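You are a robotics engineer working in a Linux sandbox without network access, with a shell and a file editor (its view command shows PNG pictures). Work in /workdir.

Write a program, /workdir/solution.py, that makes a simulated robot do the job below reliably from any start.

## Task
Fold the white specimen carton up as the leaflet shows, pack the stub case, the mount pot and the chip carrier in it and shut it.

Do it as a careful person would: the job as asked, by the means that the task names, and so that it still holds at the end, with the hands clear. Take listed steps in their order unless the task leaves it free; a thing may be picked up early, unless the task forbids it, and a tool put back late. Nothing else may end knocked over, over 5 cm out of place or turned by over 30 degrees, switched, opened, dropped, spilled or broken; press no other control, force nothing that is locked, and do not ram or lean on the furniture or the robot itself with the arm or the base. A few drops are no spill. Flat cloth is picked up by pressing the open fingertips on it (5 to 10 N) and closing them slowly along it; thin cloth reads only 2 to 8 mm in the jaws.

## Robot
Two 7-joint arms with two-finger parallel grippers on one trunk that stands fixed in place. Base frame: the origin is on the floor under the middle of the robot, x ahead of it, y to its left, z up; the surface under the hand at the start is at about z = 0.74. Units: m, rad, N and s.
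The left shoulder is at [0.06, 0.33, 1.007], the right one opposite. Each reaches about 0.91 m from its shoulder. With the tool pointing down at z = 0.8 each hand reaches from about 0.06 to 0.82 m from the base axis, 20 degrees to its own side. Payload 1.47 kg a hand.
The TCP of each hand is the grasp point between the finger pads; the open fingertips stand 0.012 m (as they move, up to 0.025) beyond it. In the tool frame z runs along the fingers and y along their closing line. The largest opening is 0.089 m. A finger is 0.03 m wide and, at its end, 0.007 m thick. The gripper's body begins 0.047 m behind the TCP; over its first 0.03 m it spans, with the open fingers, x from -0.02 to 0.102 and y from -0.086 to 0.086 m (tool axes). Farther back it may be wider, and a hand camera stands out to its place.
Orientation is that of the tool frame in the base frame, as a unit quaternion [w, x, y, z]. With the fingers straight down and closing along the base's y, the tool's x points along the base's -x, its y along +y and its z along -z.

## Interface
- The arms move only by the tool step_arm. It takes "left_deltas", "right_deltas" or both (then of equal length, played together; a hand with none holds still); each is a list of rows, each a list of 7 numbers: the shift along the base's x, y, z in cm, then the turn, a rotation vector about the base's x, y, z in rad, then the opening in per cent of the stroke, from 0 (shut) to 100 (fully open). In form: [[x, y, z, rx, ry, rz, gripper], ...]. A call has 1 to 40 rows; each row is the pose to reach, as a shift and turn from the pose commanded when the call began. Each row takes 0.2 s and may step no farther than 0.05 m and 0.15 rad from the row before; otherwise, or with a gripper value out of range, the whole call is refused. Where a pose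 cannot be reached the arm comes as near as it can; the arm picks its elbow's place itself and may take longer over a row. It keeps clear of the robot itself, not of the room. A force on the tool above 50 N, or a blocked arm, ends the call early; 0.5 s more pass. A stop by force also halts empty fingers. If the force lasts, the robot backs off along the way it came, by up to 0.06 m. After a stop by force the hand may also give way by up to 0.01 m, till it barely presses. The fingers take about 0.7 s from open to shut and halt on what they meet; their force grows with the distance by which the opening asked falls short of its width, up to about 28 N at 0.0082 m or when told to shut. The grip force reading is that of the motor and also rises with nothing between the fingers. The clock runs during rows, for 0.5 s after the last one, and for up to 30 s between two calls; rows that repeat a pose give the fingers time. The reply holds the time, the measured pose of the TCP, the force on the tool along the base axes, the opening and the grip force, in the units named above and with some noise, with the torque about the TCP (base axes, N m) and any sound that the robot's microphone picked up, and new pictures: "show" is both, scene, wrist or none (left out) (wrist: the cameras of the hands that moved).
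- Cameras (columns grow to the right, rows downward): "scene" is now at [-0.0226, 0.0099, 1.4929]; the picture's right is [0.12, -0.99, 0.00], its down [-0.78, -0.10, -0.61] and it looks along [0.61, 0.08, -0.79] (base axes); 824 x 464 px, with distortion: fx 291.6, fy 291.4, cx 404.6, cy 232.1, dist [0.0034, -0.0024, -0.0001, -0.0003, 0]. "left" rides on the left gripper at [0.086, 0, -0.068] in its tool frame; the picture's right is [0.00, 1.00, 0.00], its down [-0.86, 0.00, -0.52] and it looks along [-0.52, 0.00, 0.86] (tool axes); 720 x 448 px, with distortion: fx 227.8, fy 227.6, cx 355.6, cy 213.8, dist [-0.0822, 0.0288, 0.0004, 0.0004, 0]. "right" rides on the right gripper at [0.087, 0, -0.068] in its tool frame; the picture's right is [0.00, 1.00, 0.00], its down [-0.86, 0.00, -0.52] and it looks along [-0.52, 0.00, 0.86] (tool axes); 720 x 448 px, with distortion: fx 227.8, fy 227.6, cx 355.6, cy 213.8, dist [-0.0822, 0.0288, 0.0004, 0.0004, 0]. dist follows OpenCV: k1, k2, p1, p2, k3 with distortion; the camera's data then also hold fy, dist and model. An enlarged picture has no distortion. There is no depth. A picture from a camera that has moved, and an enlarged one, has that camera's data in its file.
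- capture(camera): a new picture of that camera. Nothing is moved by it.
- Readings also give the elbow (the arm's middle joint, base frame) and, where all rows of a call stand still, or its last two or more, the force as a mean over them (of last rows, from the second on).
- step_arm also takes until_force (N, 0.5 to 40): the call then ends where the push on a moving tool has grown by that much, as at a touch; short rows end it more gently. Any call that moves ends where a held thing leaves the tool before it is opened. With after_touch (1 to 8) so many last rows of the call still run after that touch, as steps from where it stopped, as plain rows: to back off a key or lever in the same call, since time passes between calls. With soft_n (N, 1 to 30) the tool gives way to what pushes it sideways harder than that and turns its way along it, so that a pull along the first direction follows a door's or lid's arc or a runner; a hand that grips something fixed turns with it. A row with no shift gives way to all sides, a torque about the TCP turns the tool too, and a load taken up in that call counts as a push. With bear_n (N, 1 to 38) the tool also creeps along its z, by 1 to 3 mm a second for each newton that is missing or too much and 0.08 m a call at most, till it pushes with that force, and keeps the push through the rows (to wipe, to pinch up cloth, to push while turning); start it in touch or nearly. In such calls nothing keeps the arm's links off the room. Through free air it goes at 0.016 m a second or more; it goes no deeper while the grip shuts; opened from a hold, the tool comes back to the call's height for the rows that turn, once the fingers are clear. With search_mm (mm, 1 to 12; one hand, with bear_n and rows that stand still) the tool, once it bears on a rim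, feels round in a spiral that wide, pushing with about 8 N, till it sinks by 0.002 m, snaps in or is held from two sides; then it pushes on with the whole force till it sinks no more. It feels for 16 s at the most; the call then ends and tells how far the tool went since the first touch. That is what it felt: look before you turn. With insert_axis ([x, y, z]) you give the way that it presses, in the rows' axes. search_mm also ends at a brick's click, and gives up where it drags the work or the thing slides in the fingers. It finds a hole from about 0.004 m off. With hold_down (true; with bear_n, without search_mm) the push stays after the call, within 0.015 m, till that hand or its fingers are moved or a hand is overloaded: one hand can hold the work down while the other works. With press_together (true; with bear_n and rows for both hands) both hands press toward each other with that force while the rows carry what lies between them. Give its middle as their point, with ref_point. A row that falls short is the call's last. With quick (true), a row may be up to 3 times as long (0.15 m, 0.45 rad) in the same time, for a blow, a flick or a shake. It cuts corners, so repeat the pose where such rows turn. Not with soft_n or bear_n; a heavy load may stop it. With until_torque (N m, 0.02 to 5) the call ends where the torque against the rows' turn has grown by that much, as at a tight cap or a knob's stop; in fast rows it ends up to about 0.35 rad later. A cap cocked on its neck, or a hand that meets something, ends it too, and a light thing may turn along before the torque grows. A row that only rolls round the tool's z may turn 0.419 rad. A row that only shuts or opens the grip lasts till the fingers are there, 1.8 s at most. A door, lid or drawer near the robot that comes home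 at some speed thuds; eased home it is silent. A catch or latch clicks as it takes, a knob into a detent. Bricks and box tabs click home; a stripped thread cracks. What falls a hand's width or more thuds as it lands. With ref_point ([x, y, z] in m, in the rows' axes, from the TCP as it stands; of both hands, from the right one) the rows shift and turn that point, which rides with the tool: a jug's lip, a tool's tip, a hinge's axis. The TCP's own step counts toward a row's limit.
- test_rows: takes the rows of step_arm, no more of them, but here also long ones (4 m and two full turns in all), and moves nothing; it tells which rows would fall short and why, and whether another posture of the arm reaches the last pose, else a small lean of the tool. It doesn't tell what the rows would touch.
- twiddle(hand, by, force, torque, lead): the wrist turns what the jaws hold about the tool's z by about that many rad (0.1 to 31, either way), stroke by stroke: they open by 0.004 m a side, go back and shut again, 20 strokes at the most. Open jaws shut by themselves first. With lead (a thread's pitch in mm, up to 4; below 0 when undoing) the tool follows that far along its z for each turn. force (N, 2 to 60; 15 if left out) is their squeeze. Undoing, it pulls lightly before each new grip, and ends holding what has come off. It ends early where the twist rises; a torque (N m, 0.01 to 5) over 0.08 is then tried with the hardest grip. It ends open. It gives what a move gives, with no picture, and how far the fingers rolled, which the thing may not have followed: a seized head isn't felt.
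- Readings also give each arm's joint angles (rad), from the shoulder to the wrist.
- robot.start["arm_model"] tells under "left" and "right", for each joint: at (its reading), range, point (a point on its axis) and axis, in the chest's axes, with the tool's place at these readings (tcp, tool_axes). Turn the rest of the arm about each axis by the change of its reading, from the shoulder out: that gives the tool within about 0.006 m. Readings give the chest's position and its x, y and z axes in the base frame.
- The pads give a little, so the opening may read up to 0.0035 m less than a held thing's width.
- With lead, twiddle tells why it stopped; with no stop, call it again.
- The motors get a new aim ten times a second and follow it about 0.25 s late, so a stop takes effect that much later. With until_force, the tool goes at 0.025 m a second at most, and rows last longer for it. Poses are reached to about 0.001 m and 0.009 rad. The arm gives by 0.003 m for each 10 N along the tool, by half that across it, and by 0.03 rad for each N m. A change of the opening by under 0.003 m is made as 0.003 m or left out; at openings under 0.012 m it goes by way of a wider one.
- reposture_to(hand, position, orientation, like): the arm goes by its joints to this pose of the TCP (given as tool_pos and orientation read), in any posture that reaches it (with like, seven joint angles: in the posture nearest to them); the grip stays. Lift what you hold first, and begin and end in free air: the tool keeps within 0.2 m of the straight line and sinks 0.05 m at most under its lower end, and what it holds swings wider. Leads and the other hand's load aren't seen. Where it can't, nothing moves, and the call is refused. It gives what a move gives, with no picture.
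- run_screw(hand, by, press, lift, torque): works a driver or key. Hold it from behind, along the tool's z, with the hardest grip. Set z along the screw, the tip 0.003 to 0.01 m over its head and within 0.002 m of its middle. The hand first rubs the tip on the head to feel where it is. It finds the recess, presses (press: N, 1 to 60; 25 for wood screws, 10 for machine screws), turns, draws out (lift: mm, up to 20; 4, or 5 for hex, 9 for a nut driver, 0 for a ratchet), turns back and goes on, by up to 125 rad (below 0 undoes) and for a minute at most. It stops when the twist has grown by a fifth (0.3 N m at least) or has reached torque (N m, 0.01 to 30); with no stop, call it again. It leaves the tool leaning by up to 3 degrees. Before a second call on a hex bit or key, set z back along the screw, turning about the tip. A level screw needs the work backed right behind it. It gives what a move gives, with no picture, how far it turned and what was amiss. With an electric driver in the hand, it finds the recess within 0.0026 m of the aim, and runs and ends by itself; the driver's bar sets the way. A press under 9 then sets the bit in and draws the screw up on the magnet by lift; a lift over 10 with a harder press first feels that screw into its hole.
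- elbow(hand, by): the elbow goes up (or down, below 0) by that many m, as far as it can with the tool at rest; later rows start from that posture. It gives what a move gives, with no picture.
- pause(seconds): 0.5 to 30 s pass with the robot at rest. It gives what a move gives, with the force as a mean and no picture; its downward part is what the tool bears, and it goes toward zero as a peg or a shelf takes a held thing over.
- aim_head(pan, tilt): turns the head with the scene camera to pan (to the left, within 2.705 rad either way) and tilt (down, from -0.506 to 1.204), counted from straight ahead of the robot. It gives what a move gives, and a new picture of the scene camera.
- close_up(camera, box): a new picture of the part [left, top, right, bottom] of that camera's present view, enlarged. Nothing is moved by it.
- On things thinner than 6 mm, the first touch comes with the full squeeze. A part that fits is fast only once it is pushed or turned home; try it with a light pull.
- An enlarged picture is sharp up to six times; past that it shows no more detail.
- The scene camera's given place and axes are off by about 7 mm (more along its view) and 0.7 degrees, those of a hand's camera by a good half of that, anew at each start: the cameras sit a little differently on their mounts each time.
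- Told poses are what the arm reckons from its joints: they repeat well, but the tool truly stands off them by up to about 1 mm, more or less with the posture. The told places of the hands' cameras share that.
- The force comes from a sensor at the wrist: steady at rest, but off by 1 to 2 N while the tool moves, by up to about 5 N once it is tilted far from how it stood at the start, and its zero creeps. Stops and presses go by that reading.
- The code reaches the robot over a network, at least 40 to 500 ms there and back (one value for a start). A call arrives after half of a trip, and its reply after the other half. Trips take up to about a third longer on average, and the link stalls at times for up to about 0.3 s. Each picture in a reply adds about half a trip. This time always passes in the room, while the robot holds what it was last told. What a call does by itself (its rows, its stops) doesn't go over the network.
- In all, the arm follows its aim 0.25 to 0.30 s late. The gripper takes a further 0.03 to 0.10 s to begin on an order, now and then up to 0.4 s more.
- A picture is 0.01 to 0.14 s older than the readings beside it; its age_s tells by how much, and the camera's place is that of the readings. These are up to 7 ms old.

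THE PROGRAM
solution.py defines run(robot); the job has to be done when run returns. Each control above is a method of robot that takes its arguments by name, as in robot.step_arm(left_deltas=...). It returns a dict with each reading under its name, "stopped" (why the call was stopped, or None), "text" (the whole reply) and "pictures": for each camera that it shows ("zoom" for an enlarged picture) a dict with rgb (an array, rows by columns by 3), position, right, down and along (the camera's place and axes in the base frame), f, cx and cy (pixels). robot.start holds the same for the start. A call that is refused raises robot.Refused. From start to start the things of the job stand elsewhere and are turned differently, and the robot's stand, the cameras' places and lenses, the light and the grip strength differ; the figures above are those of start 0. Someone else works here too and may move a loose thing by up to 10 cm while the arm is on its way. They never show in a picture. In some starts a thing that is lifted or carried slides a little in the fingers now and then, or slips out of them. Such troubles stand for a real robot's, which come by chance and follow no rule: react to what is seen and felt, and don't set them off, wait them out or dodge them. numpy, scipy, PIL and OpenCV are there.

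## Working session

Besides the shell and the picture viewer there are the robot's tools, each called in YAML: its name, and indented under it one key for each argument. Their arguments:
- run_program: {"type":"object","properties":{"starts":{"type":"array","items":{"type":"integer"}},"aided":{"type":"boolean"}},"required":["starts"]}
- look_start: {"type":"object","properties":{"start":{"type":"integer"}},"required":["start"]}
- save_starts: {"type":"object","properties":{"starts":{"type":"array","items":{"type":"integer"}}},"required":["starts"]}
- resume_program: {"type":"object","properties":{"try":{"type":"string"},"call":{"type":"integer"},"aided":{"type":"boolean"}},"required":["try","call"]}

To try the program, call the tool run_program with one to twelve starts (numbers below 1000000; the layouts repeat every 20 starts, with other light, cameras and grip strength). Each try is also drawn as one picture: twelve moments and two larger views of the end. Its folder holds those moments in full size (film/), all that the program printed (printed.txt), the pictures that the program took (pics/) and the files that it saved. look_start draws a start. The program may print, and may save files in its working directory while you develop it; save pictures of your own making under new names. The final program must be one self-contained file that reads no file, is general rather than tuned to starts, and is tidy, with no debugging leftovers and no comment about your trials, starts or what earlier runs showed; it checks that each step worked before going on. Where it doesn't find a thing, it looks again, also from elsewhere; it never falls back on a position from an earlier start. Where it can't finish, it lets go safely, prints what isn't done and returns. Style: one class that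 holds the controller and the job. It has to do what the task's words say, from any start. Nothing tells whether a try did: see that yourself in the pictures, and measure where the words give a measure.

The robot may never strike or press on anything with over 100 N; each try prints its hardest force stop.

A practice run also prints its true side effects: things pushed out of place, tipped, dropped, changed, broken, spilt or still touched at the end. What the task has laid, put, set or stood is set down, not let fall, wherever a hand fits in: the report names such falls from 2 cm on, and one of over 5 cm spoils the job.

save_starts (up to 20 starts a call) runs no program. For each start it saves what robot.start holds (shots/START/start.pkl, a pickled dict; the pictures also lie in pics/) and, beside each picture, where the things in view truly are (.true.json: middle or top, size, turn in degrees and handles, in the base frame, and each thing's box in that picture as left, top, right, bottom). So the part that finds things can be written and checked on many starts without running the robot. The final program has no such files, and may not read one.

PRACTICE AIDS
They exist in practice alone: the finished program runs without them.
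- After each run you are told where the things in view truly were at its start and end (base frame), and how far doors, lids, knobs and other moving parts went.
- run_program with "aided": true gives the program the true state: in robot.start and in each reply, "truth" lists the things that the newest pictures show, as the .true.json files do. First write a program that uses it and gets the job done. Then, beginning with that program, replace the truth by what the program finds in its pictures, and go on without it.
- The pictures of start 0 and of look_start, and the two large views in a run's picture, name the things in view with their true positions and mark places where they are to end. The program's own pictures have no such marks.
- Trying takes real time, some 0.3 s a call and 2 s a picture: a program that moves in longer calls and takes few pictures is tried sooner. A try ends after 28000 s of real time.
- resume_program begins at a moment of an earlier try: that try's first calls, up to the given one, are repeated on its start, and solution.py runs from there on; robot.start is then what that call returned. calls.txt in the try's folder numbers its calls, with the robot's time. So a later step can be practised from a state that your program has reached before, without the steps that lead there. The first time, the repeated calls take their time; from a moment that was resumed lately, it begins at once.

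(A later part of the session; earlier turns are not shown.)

run_program:
  starts: [673470,240010,251000,262012,273017,284003,295006,306013,317014,328009,339007]

```text
start 673470: the program ran to its end; ended at 882 s after 439 calls; force stops 0; side effects: none; picture: runs/077_start673470/film.png
truly, at the start (base frame, m): white specimen carton middle [0.463, 0.0, 0.741], turned 25.0 degrees; stub case middle [0.66, -0.088, 0.75], turned -97.0 degrees; white specimen carton inside top [0.462, 0.001, 0.743], turned 25.0 degrees; mount pot middle [0.738, 0.072, 0.75], turned 153.0 degrees; chip carrier middle [0.745, -0.081, 0.749], turned -150.0 degrees; new target middle [0.64, -0.37, 0.759], turned -90.0 degrees; white specimen carton inner wall middle [0.53, -0.146, 0.741], turned to 0.0 degrees (shut 90.0, open 0.0); white specimen carton wall top middle [0.519, -0.121, 0.741], turned to 0.0 degrees (shut 90.0, open 0.0); white specimen carton lid middle [0.377, 0.187, 0.741], turned to 0.0 degrees (shut 90.0, open 0.0); white specimen carton back wall middle [0.419, 0.096, 0.741], turned to 0.0 degrees (shut 90.0, open 0.0); white specimen carton right lid wing middle [0.462, 0.23, 0.741], turned to 0.0 degrees (shut 90.0, open 0.0); white specimen carton right back ear middle [0.515, 0.139, 0.741], turned to 0.0 degrees (shut 90.0, open 0.0); white specimen carton front wall middle [0.507, -0.096, 0.741], turned to -0.0 degrees (shut 90.0, open 0.0); white specimen carton left front ear middle [0.412, -0.142, 0.741], turned to -0.0 degrees (shut 90.0, open 0.0); white specimen carton left lid wing middle [0.289, 0.15, 0.741], turned to 0.0 degrees (shut 90.0, open 0.0); white specimen carton lid flap middle [0.336, 0.274, 0.741], turned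 to -0.0 degrees (shut 90.0, open 0.0)
truly, at the end (base frame, m): white specimen carton middle [0.454, -0.1, 0.741], turned 3.0 degrees; stub case middle [0.418, -0.099, 0.753], turned -87.0 degrees; white specimen carton inside top [0.454, -0.099, 0.743], turned 3.0 degrees; mount pot middle [0.485, -0.071, 0.753], turned -124.0 degrees; chip carrier middle [0.488, -0.125, 0.752], turned -177.0 degrees; white specimen carton wall top middle [0.458, -0.179, 0.789], turned to 94.4 degrees (shut 90.0, open 0.0); white specimen carton front wall middle [0.458, -0.182, 0.766], turned to 89.4 degrees (shut 90.0, open 0.0); white specimen carton lid flap middle [0.458, -0.17, 0.77], turned to 87.1 degrees (shut 90.0, open 0.0); white specimen carton inner wall middle [0.458, -0.175, 0.765], turned to 84.8 degrees (shut 90.0, open 0.0); white specimen carton right front ear middle [0.51, -0.176, 0.766], turned to 89.6 degrees (shut 90.0, open 0.0); white specimen carton left side middle [0.372, -0.105, 0.766], turned to 89.8 degrees (shut 90.0, open 0.0); white specimen carton left lid wing middle [0.377, -0.101, 0.771], turned to 90.9 degrees (shut 90.0, open 0.0); white specimen carton lid middle [0.453, -0.093, 0.79], turned to 92.5 degrees (shut 90.0, open 0.0); new target middle [0.64, -0.37, 0.759], turned -90.0 degrees; white specimen carton right lid wing middle [0.53, -0.092, 0.771], turned to 91.0 degrees (shut 90.0, open 0.0); white specimen carton right side middle [0.535, -0.096, 0.766], turned to 89.8 degrees (shut 90.0, open 0.0)
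truly, parts that move: white specimen carton inner wall turns from 90 (shut) to 0 (open) degrees: 0 at the start, 0 to 107.5 on the way, 84.8 at the end; white specimen carton wall top turns from 90 (shut) to 0 (open) degrees: 0 at the start, -0.2 to 98 on the way, 94.4 at the end; white specimen carton lid turns from 90 (shut) to 0 (open) degrees: 0 at the start, -0.3 to 92.5 on the way, 92.5 at the end; white specimen carton back wall turns from 90 (shut) to 0 (open) degrees: 0 at the start, -1.1 to 90.9 on the way, 87.4 at the end; white specimen carton right lid wing turns from 90 (shut) to 0 (open) degrees: 0 at the start, 0 to 170.4 on the way, 91 at the end; white specimen carton right back ear turns from 90 (shut) to 0 (open) degrees: 0 at the start, -4.5 to 172 on the way, 89.4 at the end; white specimen carton front wall turns from 90 (shut) to 0 (open) degrees: -0 at the start, -1.4 to 90.5 on the way, 89.4 at the end; white specimen carton left front ear turns from 90 (shut) to 0 (open) degrees: -0 at the start, -1.3 to 159.9 on the way, 89.6 at the end
pack the stub case: the stub case has slipped out
The carton is packed and shut.

start 240010: the program ran to its end; ended at 833 s after 419 calls; force stops 0; side effects: none; picture: runs/077_start240010/film.png
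truly, at the start (base frame, m): white specimen carton middle [0.463, 0.0, 0.741], turned 25.0 degrees; stub case middle [0.66, -0.088, 0.75], turned -97.0 degrees; white specimen carton inside top [0.462, 0.001, 0.743], turned 25.0 degrees; mount pot middle [0.738, 0.072, 0.75], turned 153.0 degrees; chip carrier middle [0.745, -0.081, 0.749], turned -150.0 degrees; white specimen carton lid middle [0.377, 0.187, 0.741], turned to 0.0 degrees (shut 90.0, open 0.0); white specimen carton right lid wing middle [0.462, 0.23, 0.741], turned to 0.0 degrees (shut 90.0, open 0.0); white specimen carton back wall middle [0.419, 0.096, 0.741], turned to 0.0 degrees (shut 90.0, open 0.0); white specimen carton right back ear middle [0.515, 0.139, 0.741], turned to 0.0 degrees (shut 90.0, open 0.0); white specimen carton lid flap middle [0.336, 0.274, 0.741], turned to -0.0 degrees (shut 90.0, open 0.0); white specimen carton left lid wing middle [0.289, 0.15, 0.741], turned to 0.0 degrees (shut 90.0, open 0.0); white specimen carton left front ear middle [0.412, -0.142, 0.741], turned to -0.0 degrees (shut 90.0, open 0.0); white specimen carton left back ear middle [0.323, 0.051, 0.741], turned to 0.0 degrees (shut 90.0, open 0.0); white specimen carton inner wall middle [0.53, -0.146, 0.741], turned to 0.0 degrees (shut 90.0, open 0.0); white specimen carton wall top middle [0.519, -0.121, 0.741], turned to 0.0 degrees (shut 90.0, open 0.0); white specimen carton right side middle [0.559, 0.044, 0.741], turned to -0.0 degrees (shut 90.0, open 0.0)
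truly, at the end (base frame, m): white specimen carton middle [0.452, -0.098, 0.741], turned 3.0 degrees; stub case middle [0.417, -0.097, 0.753], turned -87.0 degrees; white specimen carton inside top [0.452, -0.097, 0.743], turned 3.0 degrees; mount pot middle [0.485, -0.068, 0.753], turned -123.0 degrees; chip carrier middle [0.487, -0.12, 0.752], turned -177.0 degrees; white specimen carton wall top middle [0.456, -0.177, 0.789], turned to 93.8 degrees (shut 90.0, open 0.0); white specimen carton front wall middle [0.457, -0.18, 0.766], turned to 89.4 degrees (shut 90.0, open 0.0); white specimen carton inner wall middle [0.456, -0.173, 0.765], turned to 85.3 degrees (shut 90.0, open 0.0); white specimen carton lid flap middle [0.456, -0.168, 0.768], turned to 86.4 degrees (shut 90.0, open 0.0); white specimen carton right front ear middle [0.509, -0.174, 0.766], turned to 89.6 degrees (shut 90.0, open 0.0); white specimen carton left side middle [0.371, -0.103, 0.766], turned to 89.6 degrees (shut 90.0, open 0.0); white specimen carton left lid wing middle [0.376, -0.098, 0.77], turned to 91.9 degrees (shut 90.0, open 0.0); white specimen carton lid middle [0.452, -0.091, 0.789], turned to 93.2 degrees (shut 90.0, open 0.0); new target middle [0.64, -0.37, 0.759], turned -90.0 degrees; white specimen carton right lid wing middle [0.529, -0.09, 0.77], turned to 90.0 degrees (shut 90.0, open 0.0); white specimen carton right side middle [0.534, -0.094, 0.766], turned to 89.7 degrees (shut 90.0, open 0.0)
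truly, parts that move: white specimen carton lid turns from 90 (shut) to 0 (open) degrees: 0 at the start, -0.3 to 93.2 on the way, 93.2 at the end; white specimen carton right lid wing turns from 90 (shut) to 0 (open) degrees: 0 at the start, 0 to 169 on the way, 90 at the end; white specimen carton back wall turns from 90 (shut) to 0 (open) degrees: 0 at the start, -1.5 to 90.9 on the way, 87.4 at the end; white specimen carton right back ear turns from 90 (shut) to 0 (open) degrees: 0 at the start, -2.4 to 172 on the way, 89.6 at the end; white specimen carton lid flap turns from 90 (shut) to 0 (open) degrees: -0 at the start, -0 to 136.1 on the way, 86.4 at the end; white specimen carton left lid wing turns from 90 (shut) to 0 (open) degrees: 0 at the start, -0.1 to 172 on the way, 91.9 at the end; white specimen carton left front ear turns from 90 (shut) to 0 (open) degrees: -0 at the start, -1.3 to 157.5 on the way, 89.6 at the end; white specimen carton left back ear turns from 90 (shut) to 0 (open) degrees: 0 at the start, -1.3 to 172 on the way, 89.5 at the end
The carton is packed and shut.

start 251000: the program ran to its end; ended at 964 s after 455 calls; force stops 1, the hardest at 59 N; side effects: none; picture: runs/077_start251000/film.png
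truly, at the start (base frame, m): white specimen carton middle [0.503, -0.01, 0.741], turned 0.0 degrees; stub case middle [0.767, 0.145, 0.75], turned -102.0 degrees; white specimen carton inside top [0.503, -0.008, 0.743], turned 0.0 degrees; mount pot middle [0.737, -0.027, 0.75], turned -111.0 degrees; chip carrier middle [0.727, -0.148, 0.749], turned 54.0 degrees; white specimen carton left front ear middle [0.398, -0.117, 0.741], turned to -0.0 degrees (shut 90.0, open 0.0); white specimen carton inner wall middle [0.503, -0.17, 0.741], turned to 0.0 degrees (shut 90.0, open 0.0); white specimen carton wall top middle [0.503, -0.143, 0.741], turned to 0.0 degrees (shut 90.0, open 0.0); white specimen carton front wall middle [0.503, -0.116, 0.741], turned to -0.0 degrees (shut 90.0, open 0.0); white specimen carton left back ear middle [0.398, 0.095, 0.741], turned to 0.0 degrees (shut 90.0, open 0.0); white specimen carton left lid wing middle [0.407, 0.199, 0.741], turned to 0.0 degrees (shut 90.0, open 0.0); white specimen carton left side middle [0.397, -0.01, 0.741], turned to -0.0 degrees (shut 90.0, open 0.0); white specimen carton right front ear middle [0.609, -0.117, 0.741], turned to -0.0 degrees (shut 90.0, open 0.0); white specimen carton back wall middle [0.503, 0.096, 0.741], turned to 0.0 degrees (shut 90.0, open 0.0); white specimen carton lid middle [0.503, 0.196, 0.741], turned to 0.0 degrees (shut 90.0, open 0.0); white specimen carton lid flap middle [0.503, 0.292, 0.741], turned to -0.0 degrees (shut 90.0, open 0.0)
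truly, at the end (base frame, m): white specimen carton middle [0.498, -0.099, 0.741], turned 2.0 degrees; stub case middle [0.465, -0.098, 0.753], turned -88.0 degrees; white specimen carton inside top [0.498, -0.097, 0.743], turned 2.0 degrees; mount pot middle [0.532, -0.067, 0.753], turned -78.0 degrees; chip carrier middle [0.533, -0.122, 0.752], turned 92.0 degrees; white specimen carton wall top middle [0.502, -0.177, 0.789], turned to 93.9 degrees (shut 90.0, open 0.0); white specimen carton front wall middle [0.502, -0.18, 0.766], turned to 89.4 degrees (shut 90.0, open 0.0); white specimen carton inner wall middle [0.501, -0.173, 0.765], turned to 85.3 degrees (shut 90.0, open 0.0); white specimen carton lid flap middle [0.501, -0.169, 0.768], turned to 86.4 degrees (shut 90.0, open 0.0); white specimen carton left side middle [0.417, -0.102, 0.766], turned to 89.7 degrees (shut 90.0, open 0.0); white specimen carton left lid wing middle [0.422, -0.097, 0.77], turned to 92.1 degrees (shut 90.0, open 0.0); white specimen carton right front ear middle [0.554, -0.175, 0.766], turned to 89.6 degrees (shut 90.0, open 0.0); white specimen carton lid middle [0.498, -0.092, 0.789], turned to 93.2 degrees (shut 90.0, open 0.0); white specimen carton left back ear middle [0.441, -0.022, 0.766], turned to 89.4 degrees (shut 90.0, open 0.0); new target middle [0.69, -0.42, 0.759], turned -90.0 degrees; white specimen carton right lid wing middle [0.574, -0.091, 0.77], turned to 92.8 degrees (shut 90.0, open 0.0)
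truly, parts that move: white specimen carton left front ear turns from 90 (shut) to 0 (open) degrees: -0 at the start, -2.4 to 156.3 on the way, 89.6 at the end; white specimen carton inner wall turns from 90 (shut) to 0 (open) degrees: 0 at the start, 0 to 107.1 on the way, 85.3 at the end; white specimen carton wall top turns from 90 (shut) to 0 (open) degrees: 0 at the start, -0.2 to 98.2 on the way, 93.9 at the end; white specimen carton front wall turns from 90 (shut) to 0 (open) degrees: -0 at the start, -2.3 to 92.6 on the way, 89.4 at the end; white specimen carton left back ear turns from 90 (shut) to 0 (open) degrees: 0 at the start, -2.4 to 172 on the way, 89.4 at the end; white specimen carton left lid wing turns from 90 (shut) to 0 (open) degrees: 0 at the start, -0.1 to 172 on the way, 92.1 at the end; white specimen carton left side turns from 90 (shut) to 0 (open) degrees: -0 at the start, -0 to 135.8 on the way, 89.7 at the end; white specimen carton right front ear turns from 90 (shut) to 0 (open) degrees: -0 at the start, -3.3 to 156.8 on the way, 89.6 at the end
fold the lid's near wing: a pose is out of reach
fold the lid's near wing: stopped in row 3 (right hand): the force on the tool passed its limit at 59 N (the readings are from after the stop) (hand on the other arm); the commanded pose is now the measured one
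fold the lid's near wing: the arm finds no way
The carton is packed and shut.

start 262012: the program ran to its end; ended at 735 s after 419 calls; force stops 0; side effects: none; picture: runs/077_start262012/film.png
truly, at the start (base frame, m): white specimen carton middle [0.556, -0.089, 0.741], turned 9.0 degrees; stub case middle [0.758, 0.096, 0.75], turned -9.0 degrees; white specimen carton inside top [0.555, -0.087, 0.743], turned 9.0 degrees; mount pot middle [0.733, -0.07, 0.75], turned -20.0 degrees; chip carrier middle [0.752, 0.028, 0.749], turned 171.0 degrees; white specimen carton lid middle [0.522, 0.114, 0.741], turned to 0.0 degrees (shut 90.0, open 0.0); white specimen carton left lid wing middle [0.428, 0.102, 0.741], turned to 0.0 degrees (shut 90.0, open 0.0); white specimen carton front wall middle [0.573, -0.194, 0.741], turned to -0.0 degrees (shut 90.0, open 0.0); white specimen carton wall top middle [0.577, -0.221, 0.741], turned to 0.0 degrees (shut 90.0, open 0.0); white specimen carton left front ear middle [0.469, -0.212, 0.741], turned to -0.0 degrees (shut 90.0, open 0.0); white specimen carton inner wall middle [0.581, -0.247, 0.741], turned to 0.0 degrees (shut 90.0, open 0.0); white specimen carton lid flap middle [0.507, 0.209, 0.741], turned to 0.0 degrees (shut 90.0, open 0.0); white specimen carton back wall middle [0.539, 0.015, 0.741], turned to 0.0 degrees (shut 90.0, open 0.0); white specimen carton left side middle [0.451, -0.106, 0.741], turned to -0.0 degrees (shut 90.0, open 0.0); white specimen carton right lid wing middle [0.616, 0.133, 0.741], turned to 0.0 degrees (shut 90.0, open 0.0); white specimen carton left back ear middle [0.435, -0.002, 0.741], turned to 0.0 degrees (shut 90.0, open 0.0)
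truly, at the end (base frame, m): white specimen carton middle [0.508, -0.1, 0.741], turned 4.0 degrees; stub case middle [0.473, -0.104, 0.753], turned 94.0 degrees; white specimen carton inside top [0.508, -0.098, 0.743], turned 4.0 degrees; mount pot middle [0.541, -0.067, 0.753], turned 4.0 degrees; chip carrier middle [0.544, -0.129, 0.752], turned -86.0 degrees; white specimen carton left front ear middle [0.461, -0.182, 0.766], turned to 89.6 degrees (shut 90.0, open 0.0); white specimen carton wall top middle [0.513, -0.179, 0.79], turned to 87.8 degrees (shut 90.0, open 0.0); white specimen carton front wall middle [0.513, -0.182, 0.766], turned to 89.4 degrees (shut 90.0, open 0.0); white specimen carton inner wall middle [0.513, -0.175, 0.766], turned to 91.3 degrees (shut 90.0, open 0.0); white specimen carton lid flap middle [0.513, -0.17, 0.771], turned to 87.2 degrees (shut 90.0, open 0.0); white specimen carton left side middle [0.426, -0.105, 0.766], turned to 89.2 degrees (shut 90.0, open 0.0); white specimen carton left lid wing middle [0.431, -0.101, 0.771], turned to 89.7 degrees (shut 90.0, open 0.0); white specimen carton right front ear middle [0.566, -0.175, 0.766], turned to 89.6 degrees (shut 90.0, open 0.0); white specimen carton lid middle [0.508, -0.093, 0.79], turned to 92.4 degrees (shut 90.0, open 0.0); white specimen carton left back ear middle [0.448, -0.025, 0.766], turned to 89.4 degrees (shut 90.0, open 0.0); new target middle [0.69, -0.42, 0.759], turned -90.0 degrees
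truly, parts that move: white specimen carton lid turns from 90 (shut) to 0 (open) degrees: 0 at the start, -0.2 to 92.4 on the way, 92.4 at the end; white specimen carton left lid wing turns from 90 (shut) to 0 (open) degrees: 0 at the start, -0.1 to 169.8 on the way, 89.7 at the end; white specimen carton front wall turns from 90 (shut) to 0 (open) degrees: -0 at the start, -1.3 to 95.1 on the way, 89.4 at the end; white specimen carton wall top turns from 90 (shut) to 0 (open) degrees: 0 at the start, -0.2 to 87.9 on the way, 87.8 at the end; white specimen carton left front ear turns from 90 (shut) to 0 (open) degrees: -0 at the start, -4 to 155.8 on the way, 89.6 at the end; white specimen carton inner wall turns from 90 (shut) to 0 (open) degrees: 0 at the start, 0 to 118.1 on the way, 91.3 at the end; white specimen carton lid flap turns from 90 (shut) to 0 (open) degrees: 0 at the start, 0 to 137.5 on the way, 87.2 at the end; white specimen carton back wall turns from 90 (shut) to 0 (open) degrees: 0 at the start, -1.7 to 90.9 on the way, 87.3 at the end
The carton is packed and shut.

start 273017: the program ran to its end; ended at 828 s after 429 calls; force stops 0; side effects: none; picture: runs/077_start273017/film.png
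truly, at the start (base frame, m): white specimen carton middle [0.55, -0.048, 0.741], turned 7.0 degrees; stub case middle [0.736, 0.12, 0.75], turned -154.0 degrees; white specimen carton inside top [0.55, -0.046, 0.743], turned 7.0 degrees; mount pot middle [0.735, 0.031, 0.75], turned -167.0 degrees; chip carrier middle [0.762, -0.096, 0.749], turned 130.0 degrees; white specimen carton left lid wing middle [0.429, 0.148, 0.741], turned to 0.0 degrees (shut 90.0, open 0.0); white specimen carton lid middle [0.525, 0.157, 0.741], turned to 0.0 degrees (shut 90.0, open 0.0); white specimen carton left front ear middle [0.459, -0.168, 0.741], turned to -0.0 degrees (shut 90.0, open 0.0); white specimen carton lid flap middle [0.512, 0.252, 0.741], turned to -0.0 degrees (shut 90.0, open 0.0); white specimen carton left back ear middle [0.433, 0.043, 0.741], turned to 0.0 degrees (shut 90.0, open 0.0); white specimen carton back wall middle [0.537, 0.057, 0.741], turned to 0.0 degrees (shut 90.0, open 0.0); white specimen carton left side middle [0.446, -0.061, 0.741], turned to -0.0 degrees (shut 90.0, open 0.0); white specimen carton inner wall middle [0.571, -0.207, 0.741], turned to 0.0 degrees (shut 90.0, open 0.0); white specimen carton wall top middle [0.567, -0.18, 0.741], turned to 0.0 degrees (shut 90.0, open 0.0); white specimen carton right lid wing middle [0.619, 0.172, 0.741], turned to 0.0 degrees (shut 90.0, open 0.0); white specimen carton front wall middle [0.564, -0.153, 0.741], turned to -0.0 degrees (shut 90.0, open 0.0)
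truly, at the end (base frame, m): white specimen carton middle [0.5, -0.1, 0.741], turned 3.0 degrees; stub case middle [0.466, -0.102, 0.753], turned -87.0 degrees; white specimen carton inside top [0.5, -0.098, 0.743], turned 3.0 degrees; mount pot middle [0.532, -0.07, 0.753], turned 166.0 degrees; chip carrier middle [0.535, -0.124, 0.752], turned 92.0 degrees; white specimen carton left front ear middle [0.451, -0.181, 0.766], turned to 89.6 degrees (shut 90.0, open 0.0); white specimen carton wall top middle [0.503, -0.178, 0.789], turned to 90.9 degrees (shut 90.0, open 0.0); white specimen carton front wall middle [0.504, -0.181, 0.766], turned to 89.4 degrees (shut 90.0, open 0.0); white specimen carton lid flap middle [0.503, -0.17, 0.771], turned to 87.5 degrees (shut 90.0, open 0.0); white specimen carton inner wall middle [0.503, -0.174, 0.766], turned to 88.3 degrees (shut 90.0, open 0.0); white specimen carton left side middle [0.418, -0.104, 0.766], turned to 89.3 degrees (shut 90.0, open 0.0); white specimen carton left lid wing middle [0.423, -0.1, 0.772], turned to 90.5 degrees (shut 90.0, open 0.0); white specimen carton right front ear middle [0.556, -0.175, 0.766], turned to 89.6 degrees (shut 90.0, open 0.0); white specimen carton lid middle [0.499, -0.093, 0.79], turned to 92.0 degrees (shut 90.0, open 0.0); white specimen carton left back ear middle [0.441, -0.024, 0.766], turned to 90.2 degrees (shut 90.0, open 0.0); new target middle [0.69, -0.42, 0.759], turned -90.0 degrees
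truly, parts that move: white specimen carton left lid wing turns from 90 (shut) to 0 (open) degrees: 0 at the start, -0.1 to 169.7 on the way, 90.5 at the end; white specimen carton lid turns from 90 (shut) to 0 (open) degrees: 0 at the start, -0.2 to 92 on the way, 92 at the end; white specimen carton left front ear turns from 90 (shut) to 0 (open) degrees: -0 at the start, -1.4 to 157.8 on the way, 89.6 at the end; white specimen carton lid flap turns from 90 (shut) to 0 (open) degrees: -0 at the start, -0 to 136.4 on the way, 87.5 at the end; white specimen carton left back ear turns from 90 (shut) to 0 (open) degrees: 0 at the start, -1.4 to 172 on the way, 90.2 at the end; white specimen carton back wall turns from 90 (shut) to 0 (open) degrees: 0 at the start, -1.2 to 90.9 on the way, 87.4 at the end; white specimen carton left side turns from 90 (shut) to 0 (open) degrees: -0 at the start, -0.1 to 134.8 on the way, 89.3 at the end; white specimen carton inner wall turns from 90 (shut) to 0 (open) degrees: 0 at the start, 0 to 120.6 on the way, 88.3 at the end
The carton is packed and shut.

start 284003: the program ran to its end; ended at 730 s after 442 calls; force stops 0; side effects: none; picture: runs/077_start284003/film.png
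truly, at the start (base frame, m): white specimen carton middle [0.518, -0.119, 0.741], turned 33.0 degrees; stub case middle [0.626, 0.115, 0.75], turned 6.0 degrees; white specimen carton inside top [0.517, -0.118, 0.743], turned 33.0 degrees; mount pot middle [0.694, 0.001, 0.75], turned -157.0 degrees; chip carrier middle [0.739, -0.104, 0.749], turned 53.0 degrees; white specimen carton right lid wing middle [0.484, 0.108, 0.741], turned to 0.0 degrees (shut 90.0, open 0.0); white specimen carton lid middle [0.406, 0.054, 0.741], turned to 0.0 degrees (shut 90.0, open 0.0); white specimen carton lid flap middle [0.354, 0.134, 0.741], turned to 0.0 degrees (shut 90.0, open 0.0); white specimen carton right back ear middle [0.549, 0.026, 0.741], turned to 0.0 degrees (shut 90.0, open 0.0); white specimen carton back wall middle [0.46, -0.031, 0.741], turned to 0.0 degrees (shut 90.0, open 0.0); white specimen carton left front ear middle [0.488, -0.267, 0.741], turned to -0.0 degrees (shut 90.0, open 0.0); white specimen carton left lid wing middle [0.324, 0.004, 0.741], turned to 0.0 degrees (shut 90.0, open 0.0); white specimen carton left side middle [0.429, -0.177, 0.741], turned to 0.0 degrees (shut 90.0, open 0.0); white specimen carton front wall middle [0.576, -0.208, 0.741], turned to -0.0 degrees (shut 90.0, open 0.0); white specimen carton wall top middle [0.59, -0.231, 0.741], turned to 0.0 degrees (shut 90.0, open 0.0); white specimen carton inner wall middle [0.605, -0.254, 0.741], turned to 0.0 degrees (shut 90.0, open 0.0)
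truly, at the end (base frame, m): white specimen carton middle [0.457, -0.063, 0.741], turned 3.0 degrees; stub case middle [0.424, -0.064, 0.753], turned 93.0 degrees; white specimen carton inside top [0.456, -0.061, 0.743], turned 3.0 degrees; mount pot middle [0.489, -0.03, 0.753], turned -166.0 degrees; chip carrier middle [0.492, -0.086, 0.752], turned 3.0 degrees; white specimen carton wall top middle [0.461, -0.141, 0.789], turned to 92.8 degrees (shut 90.0, open 0.0); white specimen carton front wall middle [0.461, -0.145, 0.766], turned to 89.4 degrees (shut 90.0, open 0.0); white specimen carton inner wall middle [0.46, -0.137, 0.766], turned to 86.4 degrees (shut 90.0, open 0.0); white specimen carton lid flap middle [0.46, -0.133, 0.768], turned to 86.2 degrees (shut 90.0, open 0.0); white specimen carton right front ear middle [0.513, -0.138, 0.766], turned to 89.6 degrees (shut 90.0, open 0.0); white specimen carton left side middle [0.375, -0.067, 0.766], turned to 89.5 degrees (shut 90.0, open 0.0); white specimen carton left lid wing middle [0.379, -0.062, 0.77], turned to 87.8 degrees (shut 90.0, open 0.0); white specimen carton lid middle [0.456, -0.056, 0.788], turned to 93.4 degrees (shut 90.0, open 0.0); new target middle [0.64, -0.47, 0.759], turned -90.0 degrees; white specimen carton left back ear middle [0.398, 0.013, 0.766], turned to 89.7 degrees (shut 90.0, open 0.0); white specimen carton back wall middle [0.452, 0.02, 0.766], turned to 87.4 degrees (shut 90.0, open 0.0)
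truly, parts that move: white specimen carton right lid wing turns from 90 (shut) to 0 (open) degrees: 0 at the start, 0 to 172 on the way, 91.5 at the end; white specimen carton lid turns from 90 (shut) to 0 (open) degrees: 0 at the start, -0.2 to 93.4 on the way, 93.4 at the end; white specimen carton lid flap turns from 90 (shut) to 0 (open) degrees: 0 at the start, 0 to 137.4 on the way, 86.2 at the end; white specimen carton right back ear turns from 90 (shut) to 0 (open) degrees: 0 at the start, -2.2 to 172 on the way, 89.7 at the end; white specimen carton back wall turns from 90 (shut) to 0 (open) degrees: 0 at the start, -1.3 to 90.9 on the way, 87.4 at the end; white specimen carton left front ear turns from 90 (shut) to 0 (open) degrees: -0 at the start, -1.7 to 158 on the way, 89.6 at the end; white specimen carton left lid wing turns from 90 (shut) to 0 (open) degrees: 0 at the start, 0 to 166.1 on the way, 87.8 at the end; white specimen carton left side turns from 90 (shut) to 0 (open) degrees: 0 at the start, 0 to 135.3 on the way, 89.5 at the end
pack the mount pot: the mount pot has slipped out
The carton is packed and shut.

start 295006: the program ran to its end; ended at 690 s after 408 calls; force stops 0; side effects: none; picture: runs/077_start295006/film.png
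truly, at the start (base frame, m): white specimen carton middle [0.506, -0.143, 0.741], turned 16.0 degrees; stub case middle [0.695, 0.133, 0.75], turned -135.0 degrees; white specimen carton inside top [0.505, -0.141, 0.743], turned 16.0 degrees; mount pot middle [0.691, -0.038, 0.75], turned -23.0 degrees; chip carrier middle [0.721, -0.132, 0.749], turned -128.0 degrees; white specimen carton lid flap middle [0.424, 0.148, 0.741], turned to 0.0 degrees (shut 90.0, open 0.0); white specimen carton lid middle [0.45, 0.056, 0.741], turned to 0.0 degrees (shut 90.0, open 0.0); white specimen carton right lid wing middle [0.541, 0.085, 0.741], turned to 0.0 degrees (shut 90.0, open 0.0); white specimen carton left lid wing middle [0.357, 0.033, 0.741], turned to 0.0 degrees (shut 90.0, open 0.0); white specimen carton left front ear middle [0.433, -0.275, 0.741], turned to -0.0 degrees (shut 90.0, open 0.0); white specimen carton left side middle [0.404, -0.172, 0.741], turned to -0.0 degrees (shut 90.0, open 0.0); white specimen carton back wall middle [0.477, -0.041, 0.741], turned to 0.0 degrees (shut 90.0, open 0.0); white specimen carton right back ear middle [0.579, -0.013, 0.741], turned to 0.0 degrees (shut 90.0, open 0.0); white specimen carton front wall middle [0.535, -0.245, 0.741], turned to -0.0 degrees (shut 90.0, open 0.0); white specimen carton left back ear middle [0.376, -0.07, 0.741], turned to 0.0 degrees (shut 90.0, open 0.0); white specimen carton wall top middle [0.542, -0.271, 0.741], turned to 0.0 degrees (shut 90.0, open 0.0)
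truly, at the end (base frame, m): white specimen carton middle [0.502, -0.103, 0.741], turned 1.0 degrees; stub case middle [0.469, -0.103, 0.753], turned -89.0 degrees; white specimen carton inside top [0.502, -0.101, 0.743], turned 1.0 degrees; mount pot middle [0.535, -0.072, 0.753], turned -27.0 degrees; chip carrier middle [0.537, -0.126, 0.752], turned -179.0 degrees; white specimen carton left front ear middle [0.452, -0.182, 0.766], turned to 89.6 degrees (shut 90.0, open 0.0); white specimen carton wall top middle [0.504, -0.181, 0.79], turned to 90.0 degrees (shut 90.0, open 0.0); white specimen carton front wall middle [0.504, -0.184, 0.766], turned to 89.4 degrees (shut 90.0, open 0.0); white specimen carton inner wall middle [0.504, -0.177, 0.766], turned to 89.2 degrees (shut 90.0, open 0.0); white specimen carton lid flap middle [0.504, -0.173, 0.768], turned to 86.5 degrees (shut 90.0, open 0.0); white specimen carton left side middle [0.421, -0.105, 0.766], turned to 89.3 degrees (shut 90.0, open 0.0); white specimen carton left lid wing middle [0.425, -0.1, 0.77], turned to 90.7 degrees (shut 90.0, open 0.0); white specimen carton right front ear middle [0.557, -0.18, 0.766], turned to 89.6 degrees (shut 90.0, open 0.0); white specimen carton lid middle [0.502, -0.096, 0.789], turned to 93.1 degrees (shut 90.0, open 0.0); new target middle [0.64, -0.47, 0.759], turned -90.0 degrees; white specimen carton left back ear middle [0.446, -0.025, 0.766], turned to 89.4 degrees (shut 90.0, open 0.0)
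truly, parts that move: white specimen carton lid flap turns from 90 (shut) to 0 (open) degrees: 0 at the start, 0 to 135.8 on the way, 86.5 at the end; white specimen carton lid turns from 90 (shut) to 0 (open) degrees: 0 at the start, -0.3 to 93.1 on the way, 93.1 at the end; white specimen carton right lid wing turns from 90 (shut) to 0 (open) degrees: 0 at the start, 0 to 170.5 on the way, 90.4 at the end; white specimen carton left lid wing turns from 90 (shut) to 0 (open) degrees: 0 at the start, 0 to 172 on the way, 90.7 at the end; white specimen carton left front ear turns from 90 (shut) to 0 (open) degrees: -0 at the start, -1.9 to 156.8 on the way, 89.6 at the end; white specimen carton left side turns from 90 (shut) to 0 (open) degrees: -0 at the start, -0 to 135.5 on the way, 89.3 at the end; white specimen carton back wall turns from 90 (shut) to 0 (open) degrees: 0 at the start, -1.5 to 90.9 on the way, 87.4 at the end; white specimen carton right back ear turns from 90 (shut) to 0 (open) degrees: 0 at the start, -1.6 to 172 on the way, 89.4 at the end
The carton is packed and shut.

start 306013: the program ran to its end; ended at 803 s after 400 calls; force stops 0; side effects: none; picture: runs/077_start306013/film.png
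truly, at the start (base frame, m): white specimen carton middle [0.603, -0.215, 0.741], turned 25.0 degrees; stub case middle [0.748, -0.017, 0.75], turned -81.0 degrees; white specimen carton inside top [0.602, -0.213, 0.743], turned 25.0 degrees; mount pot middle [0.61, 0.181, 0.75], turned 155.0 degrees; chip carrier middle [0.67, 0.084, 0.749], turned 23.0 degrees; white specimen carton lid flap middle [0.476, 0.059, 0.741], turned to -0.0 degrees (shut 90.0, open 0.0); white specimen carton left back ear middle [0.463, -0.164, 0.741], turned to 0.0 degrees (shut 90.0, open 0.0); white specimen carton lid middle [0.516, -0.028, 0.741], turned to 0.0 degrees (shut 90.0, open 0.0); white specimen carton left side middle [0.507, -0.259, 0.741], turned to -0.0 degrees (shut 90.0, open 0.0); white specimen carton right lid wing middle [0.601, 0.015, 0.741], turned to 0.0 degrees (shut 90.0, open 0.0); white specimen carton left lid wing middle [0.428, -0.065, 0.741], turned to 0.0 degrees (shut 90.0, open 0.0); white specimen carton back wall middle [0.559, -0.119, 0.741], turned to 0.0 degrees (shut 90.0, open 0.0); white specimen carton left front ear middle [0.553, -0.357, 0.741], turned to -0.0 degrees (shut 90.0, open 0.0); white specimen carton front wall middle [0.648, -0.311, 0.741], turned to -0.0 degrees (shut 90.0, open 0.0); white specimen carton right back ear middle [0.654, -0.075, 0.741], turned to 0.0 degrees (shut 90.0, open 0.0); white specimen carton wall top middle [0.659, -0.335, 0.741], turned to 0.0 degrees (shut 90.0, open 0.0)
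truly, at the end (base frame, m): white specimen carton middle [0.516, -0.13, 0.741], turned 6.0 degrees; stub case middle [0.482, -0.131, 0.753], turned -85.0 degrees; white specimen carton inside top [0.516, -0.129, 0.743], turned 6.0 degrees; mount pot middle [0.548, -0.098, 0.753], turned 161.0 degrees; chip carrier middle [0.552, -0.154, 0.752], turned 6.0 degrees; white specimen carton left front ear middle [0.472, -0.214, 0.766], turned to 89.6 degrees (shut 90.0, open 0.0); white specimen carton wall top middle [0.524, -0.208, 0.79], turned to 90.5 degrees (shut 90.0, open 0.0); white specimen carton front wall middle [0.525, -0.212, 0.766], turned to 89.4 degrees (shut 90.0, open 0.0); white specimen carton left side middle [0.435, -0.139, 0.766], turned to 89.3 degrees (shut 90.0, open 0.0); white specimen carton inner wall middle [0.524, -0.205, 0.766], turned to 88.6 degrees (shut 90.0, open 0.0); white specimen carton lid flap middle [0.524, -0.2, 0.769], turned to 86.8 degrees (shut 90.0, open 0.0); white specimen carton left lid wing middle [0.439, -0.134, 0.771], turned to 91.0 degrees (shut 90.0, open 0.0); white specimen carton lid middle [0.515, -0.123, 0.789], turned to 92.9 degrees (shut 90.0, open 0.0); white specimen carton right front ear middle [0.577, -0.203, 0.766], turned to 89.6 degrees (shut 90.0, open 0.0); new target middle [0.64, -0.47, 0.759], turned -90.0 degrees; white specimen carton left back ear middle [0.453, -0.058, 0.766], turned to 89.4 degrees (shut 90.0, open 0.0)
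truly, parts that move: white specimen carton lid flap turns from 90 (shut) to 0 (open) degrees: -0 at the start, -0 to 137 on the way, 86.8 at the end; white specimen carton left back ear turns from 90 (shut) to 0 (open) degrees: 0 at the start, -0.2 to 172 on the way, 89.4 at the end; white specimen carton lid turns from 90 (shut) to 0 (open) degrees: 0 at the start, -0.2 to 92.9 on the way, 92.9 at the end; white specimen carton left side turns from 90 (shut) to 0 (open) degrees: -0 at the start, -0 to 134.2 on the way, 89.3 at the end; white specimen carton right lid wing turns from 90 (shut) to 0 (open) degrees: 0 at the start, 0 to 168.4 on the way, 90.5 at the end; white specimen carton left lid wing turns from 90 (shut) to 0 (open) degrees: 0 at the start, 0 to 171.7 on the way, 91 at the end; white specimen carton back wall turns from 90 (shut) to 0 (open) degrees: 0 at the start, -1.3 to 90.9 on the way, 87.4 at the end; white specimen carton left front ear turns from 90 (shut) to 0 (open) degrees: -0 at the start, -0.2 to 158.9 on the way, 89.6 at the end
The carton is packed and shut.

start 317014: the program ran to its end; ended at 895 s after 429 calls; force stops 0; side effects: none; picture: runs/077_start317014/film.png
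truly, at the start (base frame, m): white specimen carton middle [0.551, 0.079, 0.741], turned 15.0 degrees; stub case middle [0.76, 0.095, 0.75], turned 41.0 degrees; white specimen carton inside top [0.55, 0.081, 0.743], turned 15.0 degrees; mount pot middle [0.724, 0.186, 0.75], turned 68.0 degrees; chip carrier middle [0.682, -0.188, 0.749], turned 178.0 degrees; new target middle [0.69, -0.42, 0.759], turned -90.0 degrees; white specimen carton inner wall middle [0.593, -0.075, 0.741], turned to 0.0 degrees (shut 90.0, open 0.0); white specimen carton left back ear middle [0.421, 0.153, 0.741], turned to 0.0 degrees (shut 90.0, open 0.0); white specimen carton left lid wing middle [0.403, 0.256, 0.741], turned to 0.0 degrees (shut 90.0, open 0.0); white specimen carton wall top middle [0.586, -0.049, 0.741], turned to 0.0 degrees (shut 90.0, open 0.0); white specimen carton back wall middle [0.522, 0.181, 0.741], turned to 0.0 degrees (shut 90.0, open 0.0); white specimen carton lid middle [0.496, 0.278, 0.741], turned to 0.0 degrees (shut 90.0, open 0.0); white specimen carton left side middle [0.449, 0.051, 0.741], turned to -0.0 degrees (shut 90.0, open 0.0); white specimen carton front wall middle [0.579, -0.023, 0.741], turned to -0.0 degrees (shut 90.0, open 0.0); white specimen carton left front ear middle [0.477, -0.052, 0.741], turned to -0.0 degrees (shut 90.0, open 0.0); white specimen carton lid flap middle [0.47, 0.371, 0.741], turned to -0.0 degrees (shut 90.0, open 0.0)
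truly, at the end (base frame, m): white specimen carton middle [0.506, -0.1, 0.741], turned 2.0 degrees; stub case middle [0.473, -0.102, 0.753], turned 93.0 degrees; white specimen carton inside top [0.506, -0.099, 0.743], turned 2.0 degrees; mount pot middle [0.54, -0.071, 0.753], turned 65.0 degrees; chip carrier middle [0.54, -0.124, 0.752], turned -178.0 degrees; white specimen carton wall top middle [0.51, -0.179, 0.789], turned to 94.3 degrees (shut 90.0, open 0.0); white specimen carton front wall middle [0.51, -0.182, 0.766], turned to 89.4 degrees (shut 90.0, open 0.0); white specimen carton inner wall middle [0.51, -0.175, 0.765], turned to 84.8 degrees (shut 90.0, open 0.0); white specimen carton lid flap middle [0.509, -0.171, 0.768], turned to 86.4 degrees (shut 90.0, open 0.0); white specimen carton left side middle [0.425, -0.104, 0.766], turned to 89.7 degrees (shut 90.0, open 0.0); white specimen carton left lid wing middle [0.43, -0.099, 0.77], turned to 91.8 degrees (shut 90.0, open 0.0); white specimen carton right front ear middle [0.562, -0.177, 0.766], turned to 89.6 degrees (shut 90.0, open 0.0); white specimen carton lid middle [0.506, -0.093, 0.789], turned to 93.2 degrees (shut 90.0, open 0.0); new target middle [0.69, -0.42, 0.759], turned -90.0 degrees; white specimen carton left back ear middle [0.449, -0.024, 0.766], turned to 89.7 degrees (shut 90.0, open 0.0); white specimen carton right lid wing middle [0.583, -0.093, 0.77], turned to 91.5 degrees (shut 90.0, open 0.0)
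truly, parts that move: white specimen carton inner wall turns from 90 (shut) to 0 (open) degrees: 0 at the start, 0 to 107.4 on the way, 84.8 at the end; white specimen carton left back ear turns from 90 (shut) to 0 (open) degrees: 0 at the start, -3.2 to 172 on the way, 89.7 at the end; white specimen carton left lid wing turns from 90 (shut) to 0 (open) degrees: 0 at the start, -0.1 to 170.2 on the way, 91.8 at the end; white specimen carton wall top turns from 90 (shut) to 0 (open) degrees: 0 at the start, -0.2 to 97.9 on the way, 94.3 at the end; white specimen carton back wall turns from 90 (shut) to 0 (open) degrees: 0 at the start, -1.5 to 90.9 on the way, 87.4 at the end; white specimen carton lid turns from 90 (shut) to 0 (open) degrees: 0 at the start, -0.4 to 93.2 on the way, 93.2 at the end; white specimen carton left side turns from 90 (shut) to 0 (open) degrees: -0 at the start, -0 to 136.2 on the way, 89.7 at the end; white specimen carton front wall turns from 90 (shut) to 0 (open) degrees: -0 at the start, -1.6 to 91.8 on the way, 89.4 at the end
The carton is packed and shut.

start 328009: the program ran to its end; ended at 682 s after 402 calls; force stops 0; side effects: none; picture: runs/077_start328009/film.png
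truly, at the start (base frame, m): white specimen carton middle [0.355, -0.035, 0.741], turned -12.0 degrees; stub case middle [0.541, 0.024, 0.75], turned -11.0 degrees; white specimen carton inside top [0.355, -0.033, 0.743], turned -12.0 degrees; mount pot middle [0.546, 0.259, 0.75], turned -21.0 degrees; chip carrier middle [0.567, 0.138, 0.749], turned 62.0 degrees; white specimen carton lid flap middle [0.416, 0.261, 0.741], turned to -0.0 degrees (shut 90.0, open 0.0); white specimen carton right side middle [0.458, -0.056, 0.741], turned to -0.0 degrees (shut 90.0, open 0.0); white specimen carton right front ear middle [0.437, -0.161, 0.741], turned to -0.0 degrees (shut 90.0, open 0.0); carton leaflet middle [0.779, -0.018, 0.873], turned -89.0 degrees; white specimen carton lid middle [0.397, 0.167, 0.741], turned to 0.0 degrees (shut 90.0, open 0.0); white specimen carton right back ear middle [0.479, 0.047, 0.741], turned to 0.0 degrees (shut 90.0, open 0.0); white specimen carton right lid wing middle [0.491, 0.151, 0.741], turned to 0.0 degrees (shut 90.0, open 0.0); white specimen carton left lid wing middle [0.304, 0.19, 0.741], turned to 0.0 degrees (shut 90.0, open 0.0); white specimen carton front wall middle [0.334, -0.138, 0.741], turned to -0.0 degrees (shut 90.0, open 0.0); white specimen carton wall top middle [0.328, -0.165, 0.741], turned to 0.0 degrees (shut 90.0, open 0.0); white specimen carton back wall middle [0.376, 0.069, 0.741], turned to 0.0 degrees (shut 90.0, open 0.0)
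truly, at the end (base frame, m): white specimen carton middle [0.395, -0.135, 0.741], turned 2.0 degrees; stub case middle [0.36, -0.136, 0.753], turned 92.0 degrees; white specimen carton inside top [0.395, -0.134, 0.743], turned 2.0 degrees; mount pot middle [0.428, -0.106, 0.753], turned -19.0 degrees; chip carrier middle [0.429, -0.16, 0.752], turned 92.0 degrees; white specimen carton wall top middle [0.397, -0.214, 0.789], turned to 92.8 degrees (shut 90.0, open 0.0); white specimen carton front wall middle [0.398, -0.217, 0.766], turned to 89.4 degrees (shut 90.0, open 0.0); white specimen carton inner wall middle [0.397, -0.21, 0.765], turned to 86.3 degrees (shut 90.0, open 0.0); white specimen carton lid flap middle [0.397, -0.205, 0.769], turned to 86.7 degrees (shut 90.0, open 0.0); white specimen carton right front ear middle [0.45, -0.212, 0.766], turned to 89.6 degrees (shut 90.0, open 0.0); new target middle [0.54, -0.42, 0.759], turned -90.0 degrees; white specimen carton left side middle [0.313, -0.138, 0.766], turned to 89.6 degrees (shut 90.0, open 0.0); white specimen carton left lid wing middle [0.318, -0.134, 0.77], turned to 90.7 degrees (shut 90.0, open 0.0); white specimen carton lid middle [0.394, -0.128, 0.789], turned to 93.0 degrees (shut 90.0, open 0.0); white specimen carton right lid wing middle [0.471, -0.128, 0.77], turned to 91.1 degrees (shut 90.0, open 0.0); white specimen carton right side middle [0.476, -0.132, 0.766], turned to 89.6 degrees (shut 90.0, open 0.0)
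truly, parts that move: white specimen carton lid flap turns from 90 (shut) to 0 (open) degrees: -0 at the start, -0 to 136 on the way, 86.7 at the end; white specimen carton right side turns from 90 (shut) to 0 (open) degrees: -0 at the start, -0 to 137.2 on the way, 89.6 at the end; white specimen carton right front ear turns from 90 (shut) to 0 (open) degrees: -0 at the start, -5 to 157.8 on the way, 89.6 at the end; white specimen carton lid turns from 90 (shut) to 0 (open) degrees: 0 at the start, -0.1 to 93 on the way, 93 at the end; white specimen carton right back ear turns from 90 (shut) to 0 (open) degrees: 0 at the start, -5 to 172 on the way, 89.4 at the end; white specimen carton right lid wing turns from 90 (shut) to 0 (open) degrees: 0 at the start, 0 to 172 on the way, 91.1 at the end; white specimen carton left lid wing turns from 90 (shut) to 0 (open) degrees: 0 at the start, 0 to 172 on the way, 90.7 at the end; white specimen carton front wall turns from 90 (shut) to 0 (open) degrees: -0 at the start, -1.4 to 90.8 on the way, 89.4 at the end
The carton is packed and shut.

start 339007: the program ran to its end; ended at 732 s after 422 calls; force stops 0; side effects: none; picture: runs/077_start339007/film.png
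truly, at the start (base frame, m): white specimen carton middle [0.402, 0.092, 0.741], turned 27.0 degrees; stub case middle [0.588, 0.152, 0.75], turned 101.0 degrees; white specimen carton inside top [0.401, 0.093, 0.743], turned 27.0 degrees; mount pot middle [0.655, 0.048, 0.75], turned -128.0 degrees; chip carrier middle [0.574, -0.116, 0.749], turned 92.0 degrees; white specimen carton inner wall middle [0.474, -0.051, 0.741], turned to 0.0 degrees (shut 90.0, open 0.0); white specimen carton wall top middle [0.462, -0.027, 0.741], turned to 0.0 degrees (shut 90.0, open 0.0); white specimen carton front wall middle [0.45, -0.003, 0.741], turned to -0.0 degrees (shut 90.0, open 0.0); white specimen carton left front ear middle [0.356, -0.052, 0.741], turned to -0.0 degrees (shut 90.0, open 0.0); white specimen carton right back ear middle [0.449, 0.233, 0.741], turned to 0.0 degrees (shut 90.0, open 0.0); white specimen carton back wall middle [0.355, 0.186, 0.741], turned to 0.0 degrees (shut 90.0, open 0.0); white specimen carton right lid wing middle [0.393, 0.322, 0.741], turned to 0.0 degrees (shut 90.0, open 0.0); white specimen carton lid middle [0.309, 0.276, 0.741], turned to 0.0 degrees (shut 90.0, open 0.0); white specimen carton right front ear middle [0.545, 0.043, 0.741], turned to -0.0 degrees (shut 90.0, open 0.0); white specimen carton right side middle [0.497, 0.139, 0.741], turned to -0.0 degrees (shut 90.0, open 0.0); white specimen carton left back ear middle [0.261, 0.138, 0.741], turned to 0.0 degrees (shut 90.0, open 0.0)
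truly, at the end (base frame, m): white specimen carton middle [0.405, -0.075, 0.741], turned 3.0 degrees; stub case middle [0.37, -0.077, 0.753], turned 93.0 degrees; white specimen carton inside top [0.405, -0.073, 0.743], turned 3.0 degrees; mount pot middle [0.437, -0.044, 0.753], turned -44.0 degrees; chip carrier middle [0.44, -0.098, 0.752], turned 93.0 degrees; new target middle [0.54, -0.37, 0.759], turned -90.0 degrees; white specimen carton wall top middle [0.41, -0.153, 0.789], turned to 92.7 degrees (shut 90.0, open 0.0); white specimen carton front wall middle [0.41, -0.156, 0.766], turned to 89.4 degrees (shut 90.0, open 0.0); white specimen carton inner wall middle [0.41, -0.149, 0.766], turned to 86.4 degrees (shut 90.0, open 0.0); white specimen carton lid flap middle [0.409, -0.145, 0.771], turned to 87.1 degrees (shut 90.0, open 0.0); white specimen carton right front ear middle [0.462, -0.15, 0.766], turned to 89.6 degrees (shut 90.0, open 0.0); white specimen carton left side middle [0.324, -0.079, 0.766], turned to 89.5 degrees (shut 90.0, open 0.0); white specimen carton left lid wing middle [0.328, -0.075, 0.771], turned to 88.3 degrees (shut 90.0, open 0.0); white specimen carton lid middle [0.405, -0.068, 0.79], turned to 92.4 degrees (shut 90.0, open 0.0); white specimen carton right lid wing middle [0.482, -0.066, 0.771], turned to 90.2 degrees (shut 90.0, open 0.0); white specimen carton right side middle [0.487, -0.07, 0.766], turned to 89.5 degrees (shut 90.0, open 0.0)
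truly, parts that move: white specimen carton inner wall turns from 90 (shut) to 0 (open) degrees: 0 at the start, 0 to 109.5 on the way, 86.4 at the end; white specimen carton wall top turns from 90 (shut) to 0 (open) degrees: 0 at the start, -0.1 to 97.9 on the way, 92.7 at the end; white specimen carton front wall turns from 90 (shut) to 0 (open) degrees: -0 at the start, -1.8 to 92.9 on the way, 89.4 at the end; white specimen carton left front ear turns from 90 (shut) to 0 (open) degrees: -0 at the start, -1.8 to 157.2 on the way, 89.6 at the end; white specimen carton right back ear turns from 90 (shut) to 0 (open) degrees: 0 at the start, -4 to 172 on the way, 89.4 at the end; white specimen carton back wall turns from 90 (shut) to 0 (open) degrees: 0 at the start, -1.6 to 90.8 on the way, 87.3 at the end; white specimen carton right lid wing turns from 90 (shut) to 0 (open) degrees: 0 at the start, 0 to 170.9 on the way, 90.2 at the end; white specimen carton lid turns from 90 (shut) to 0 (open) degrees: 0 at the start, -0.3 to 92.4 on the way, 92.4 at the end
The carton is packed and shut.
```

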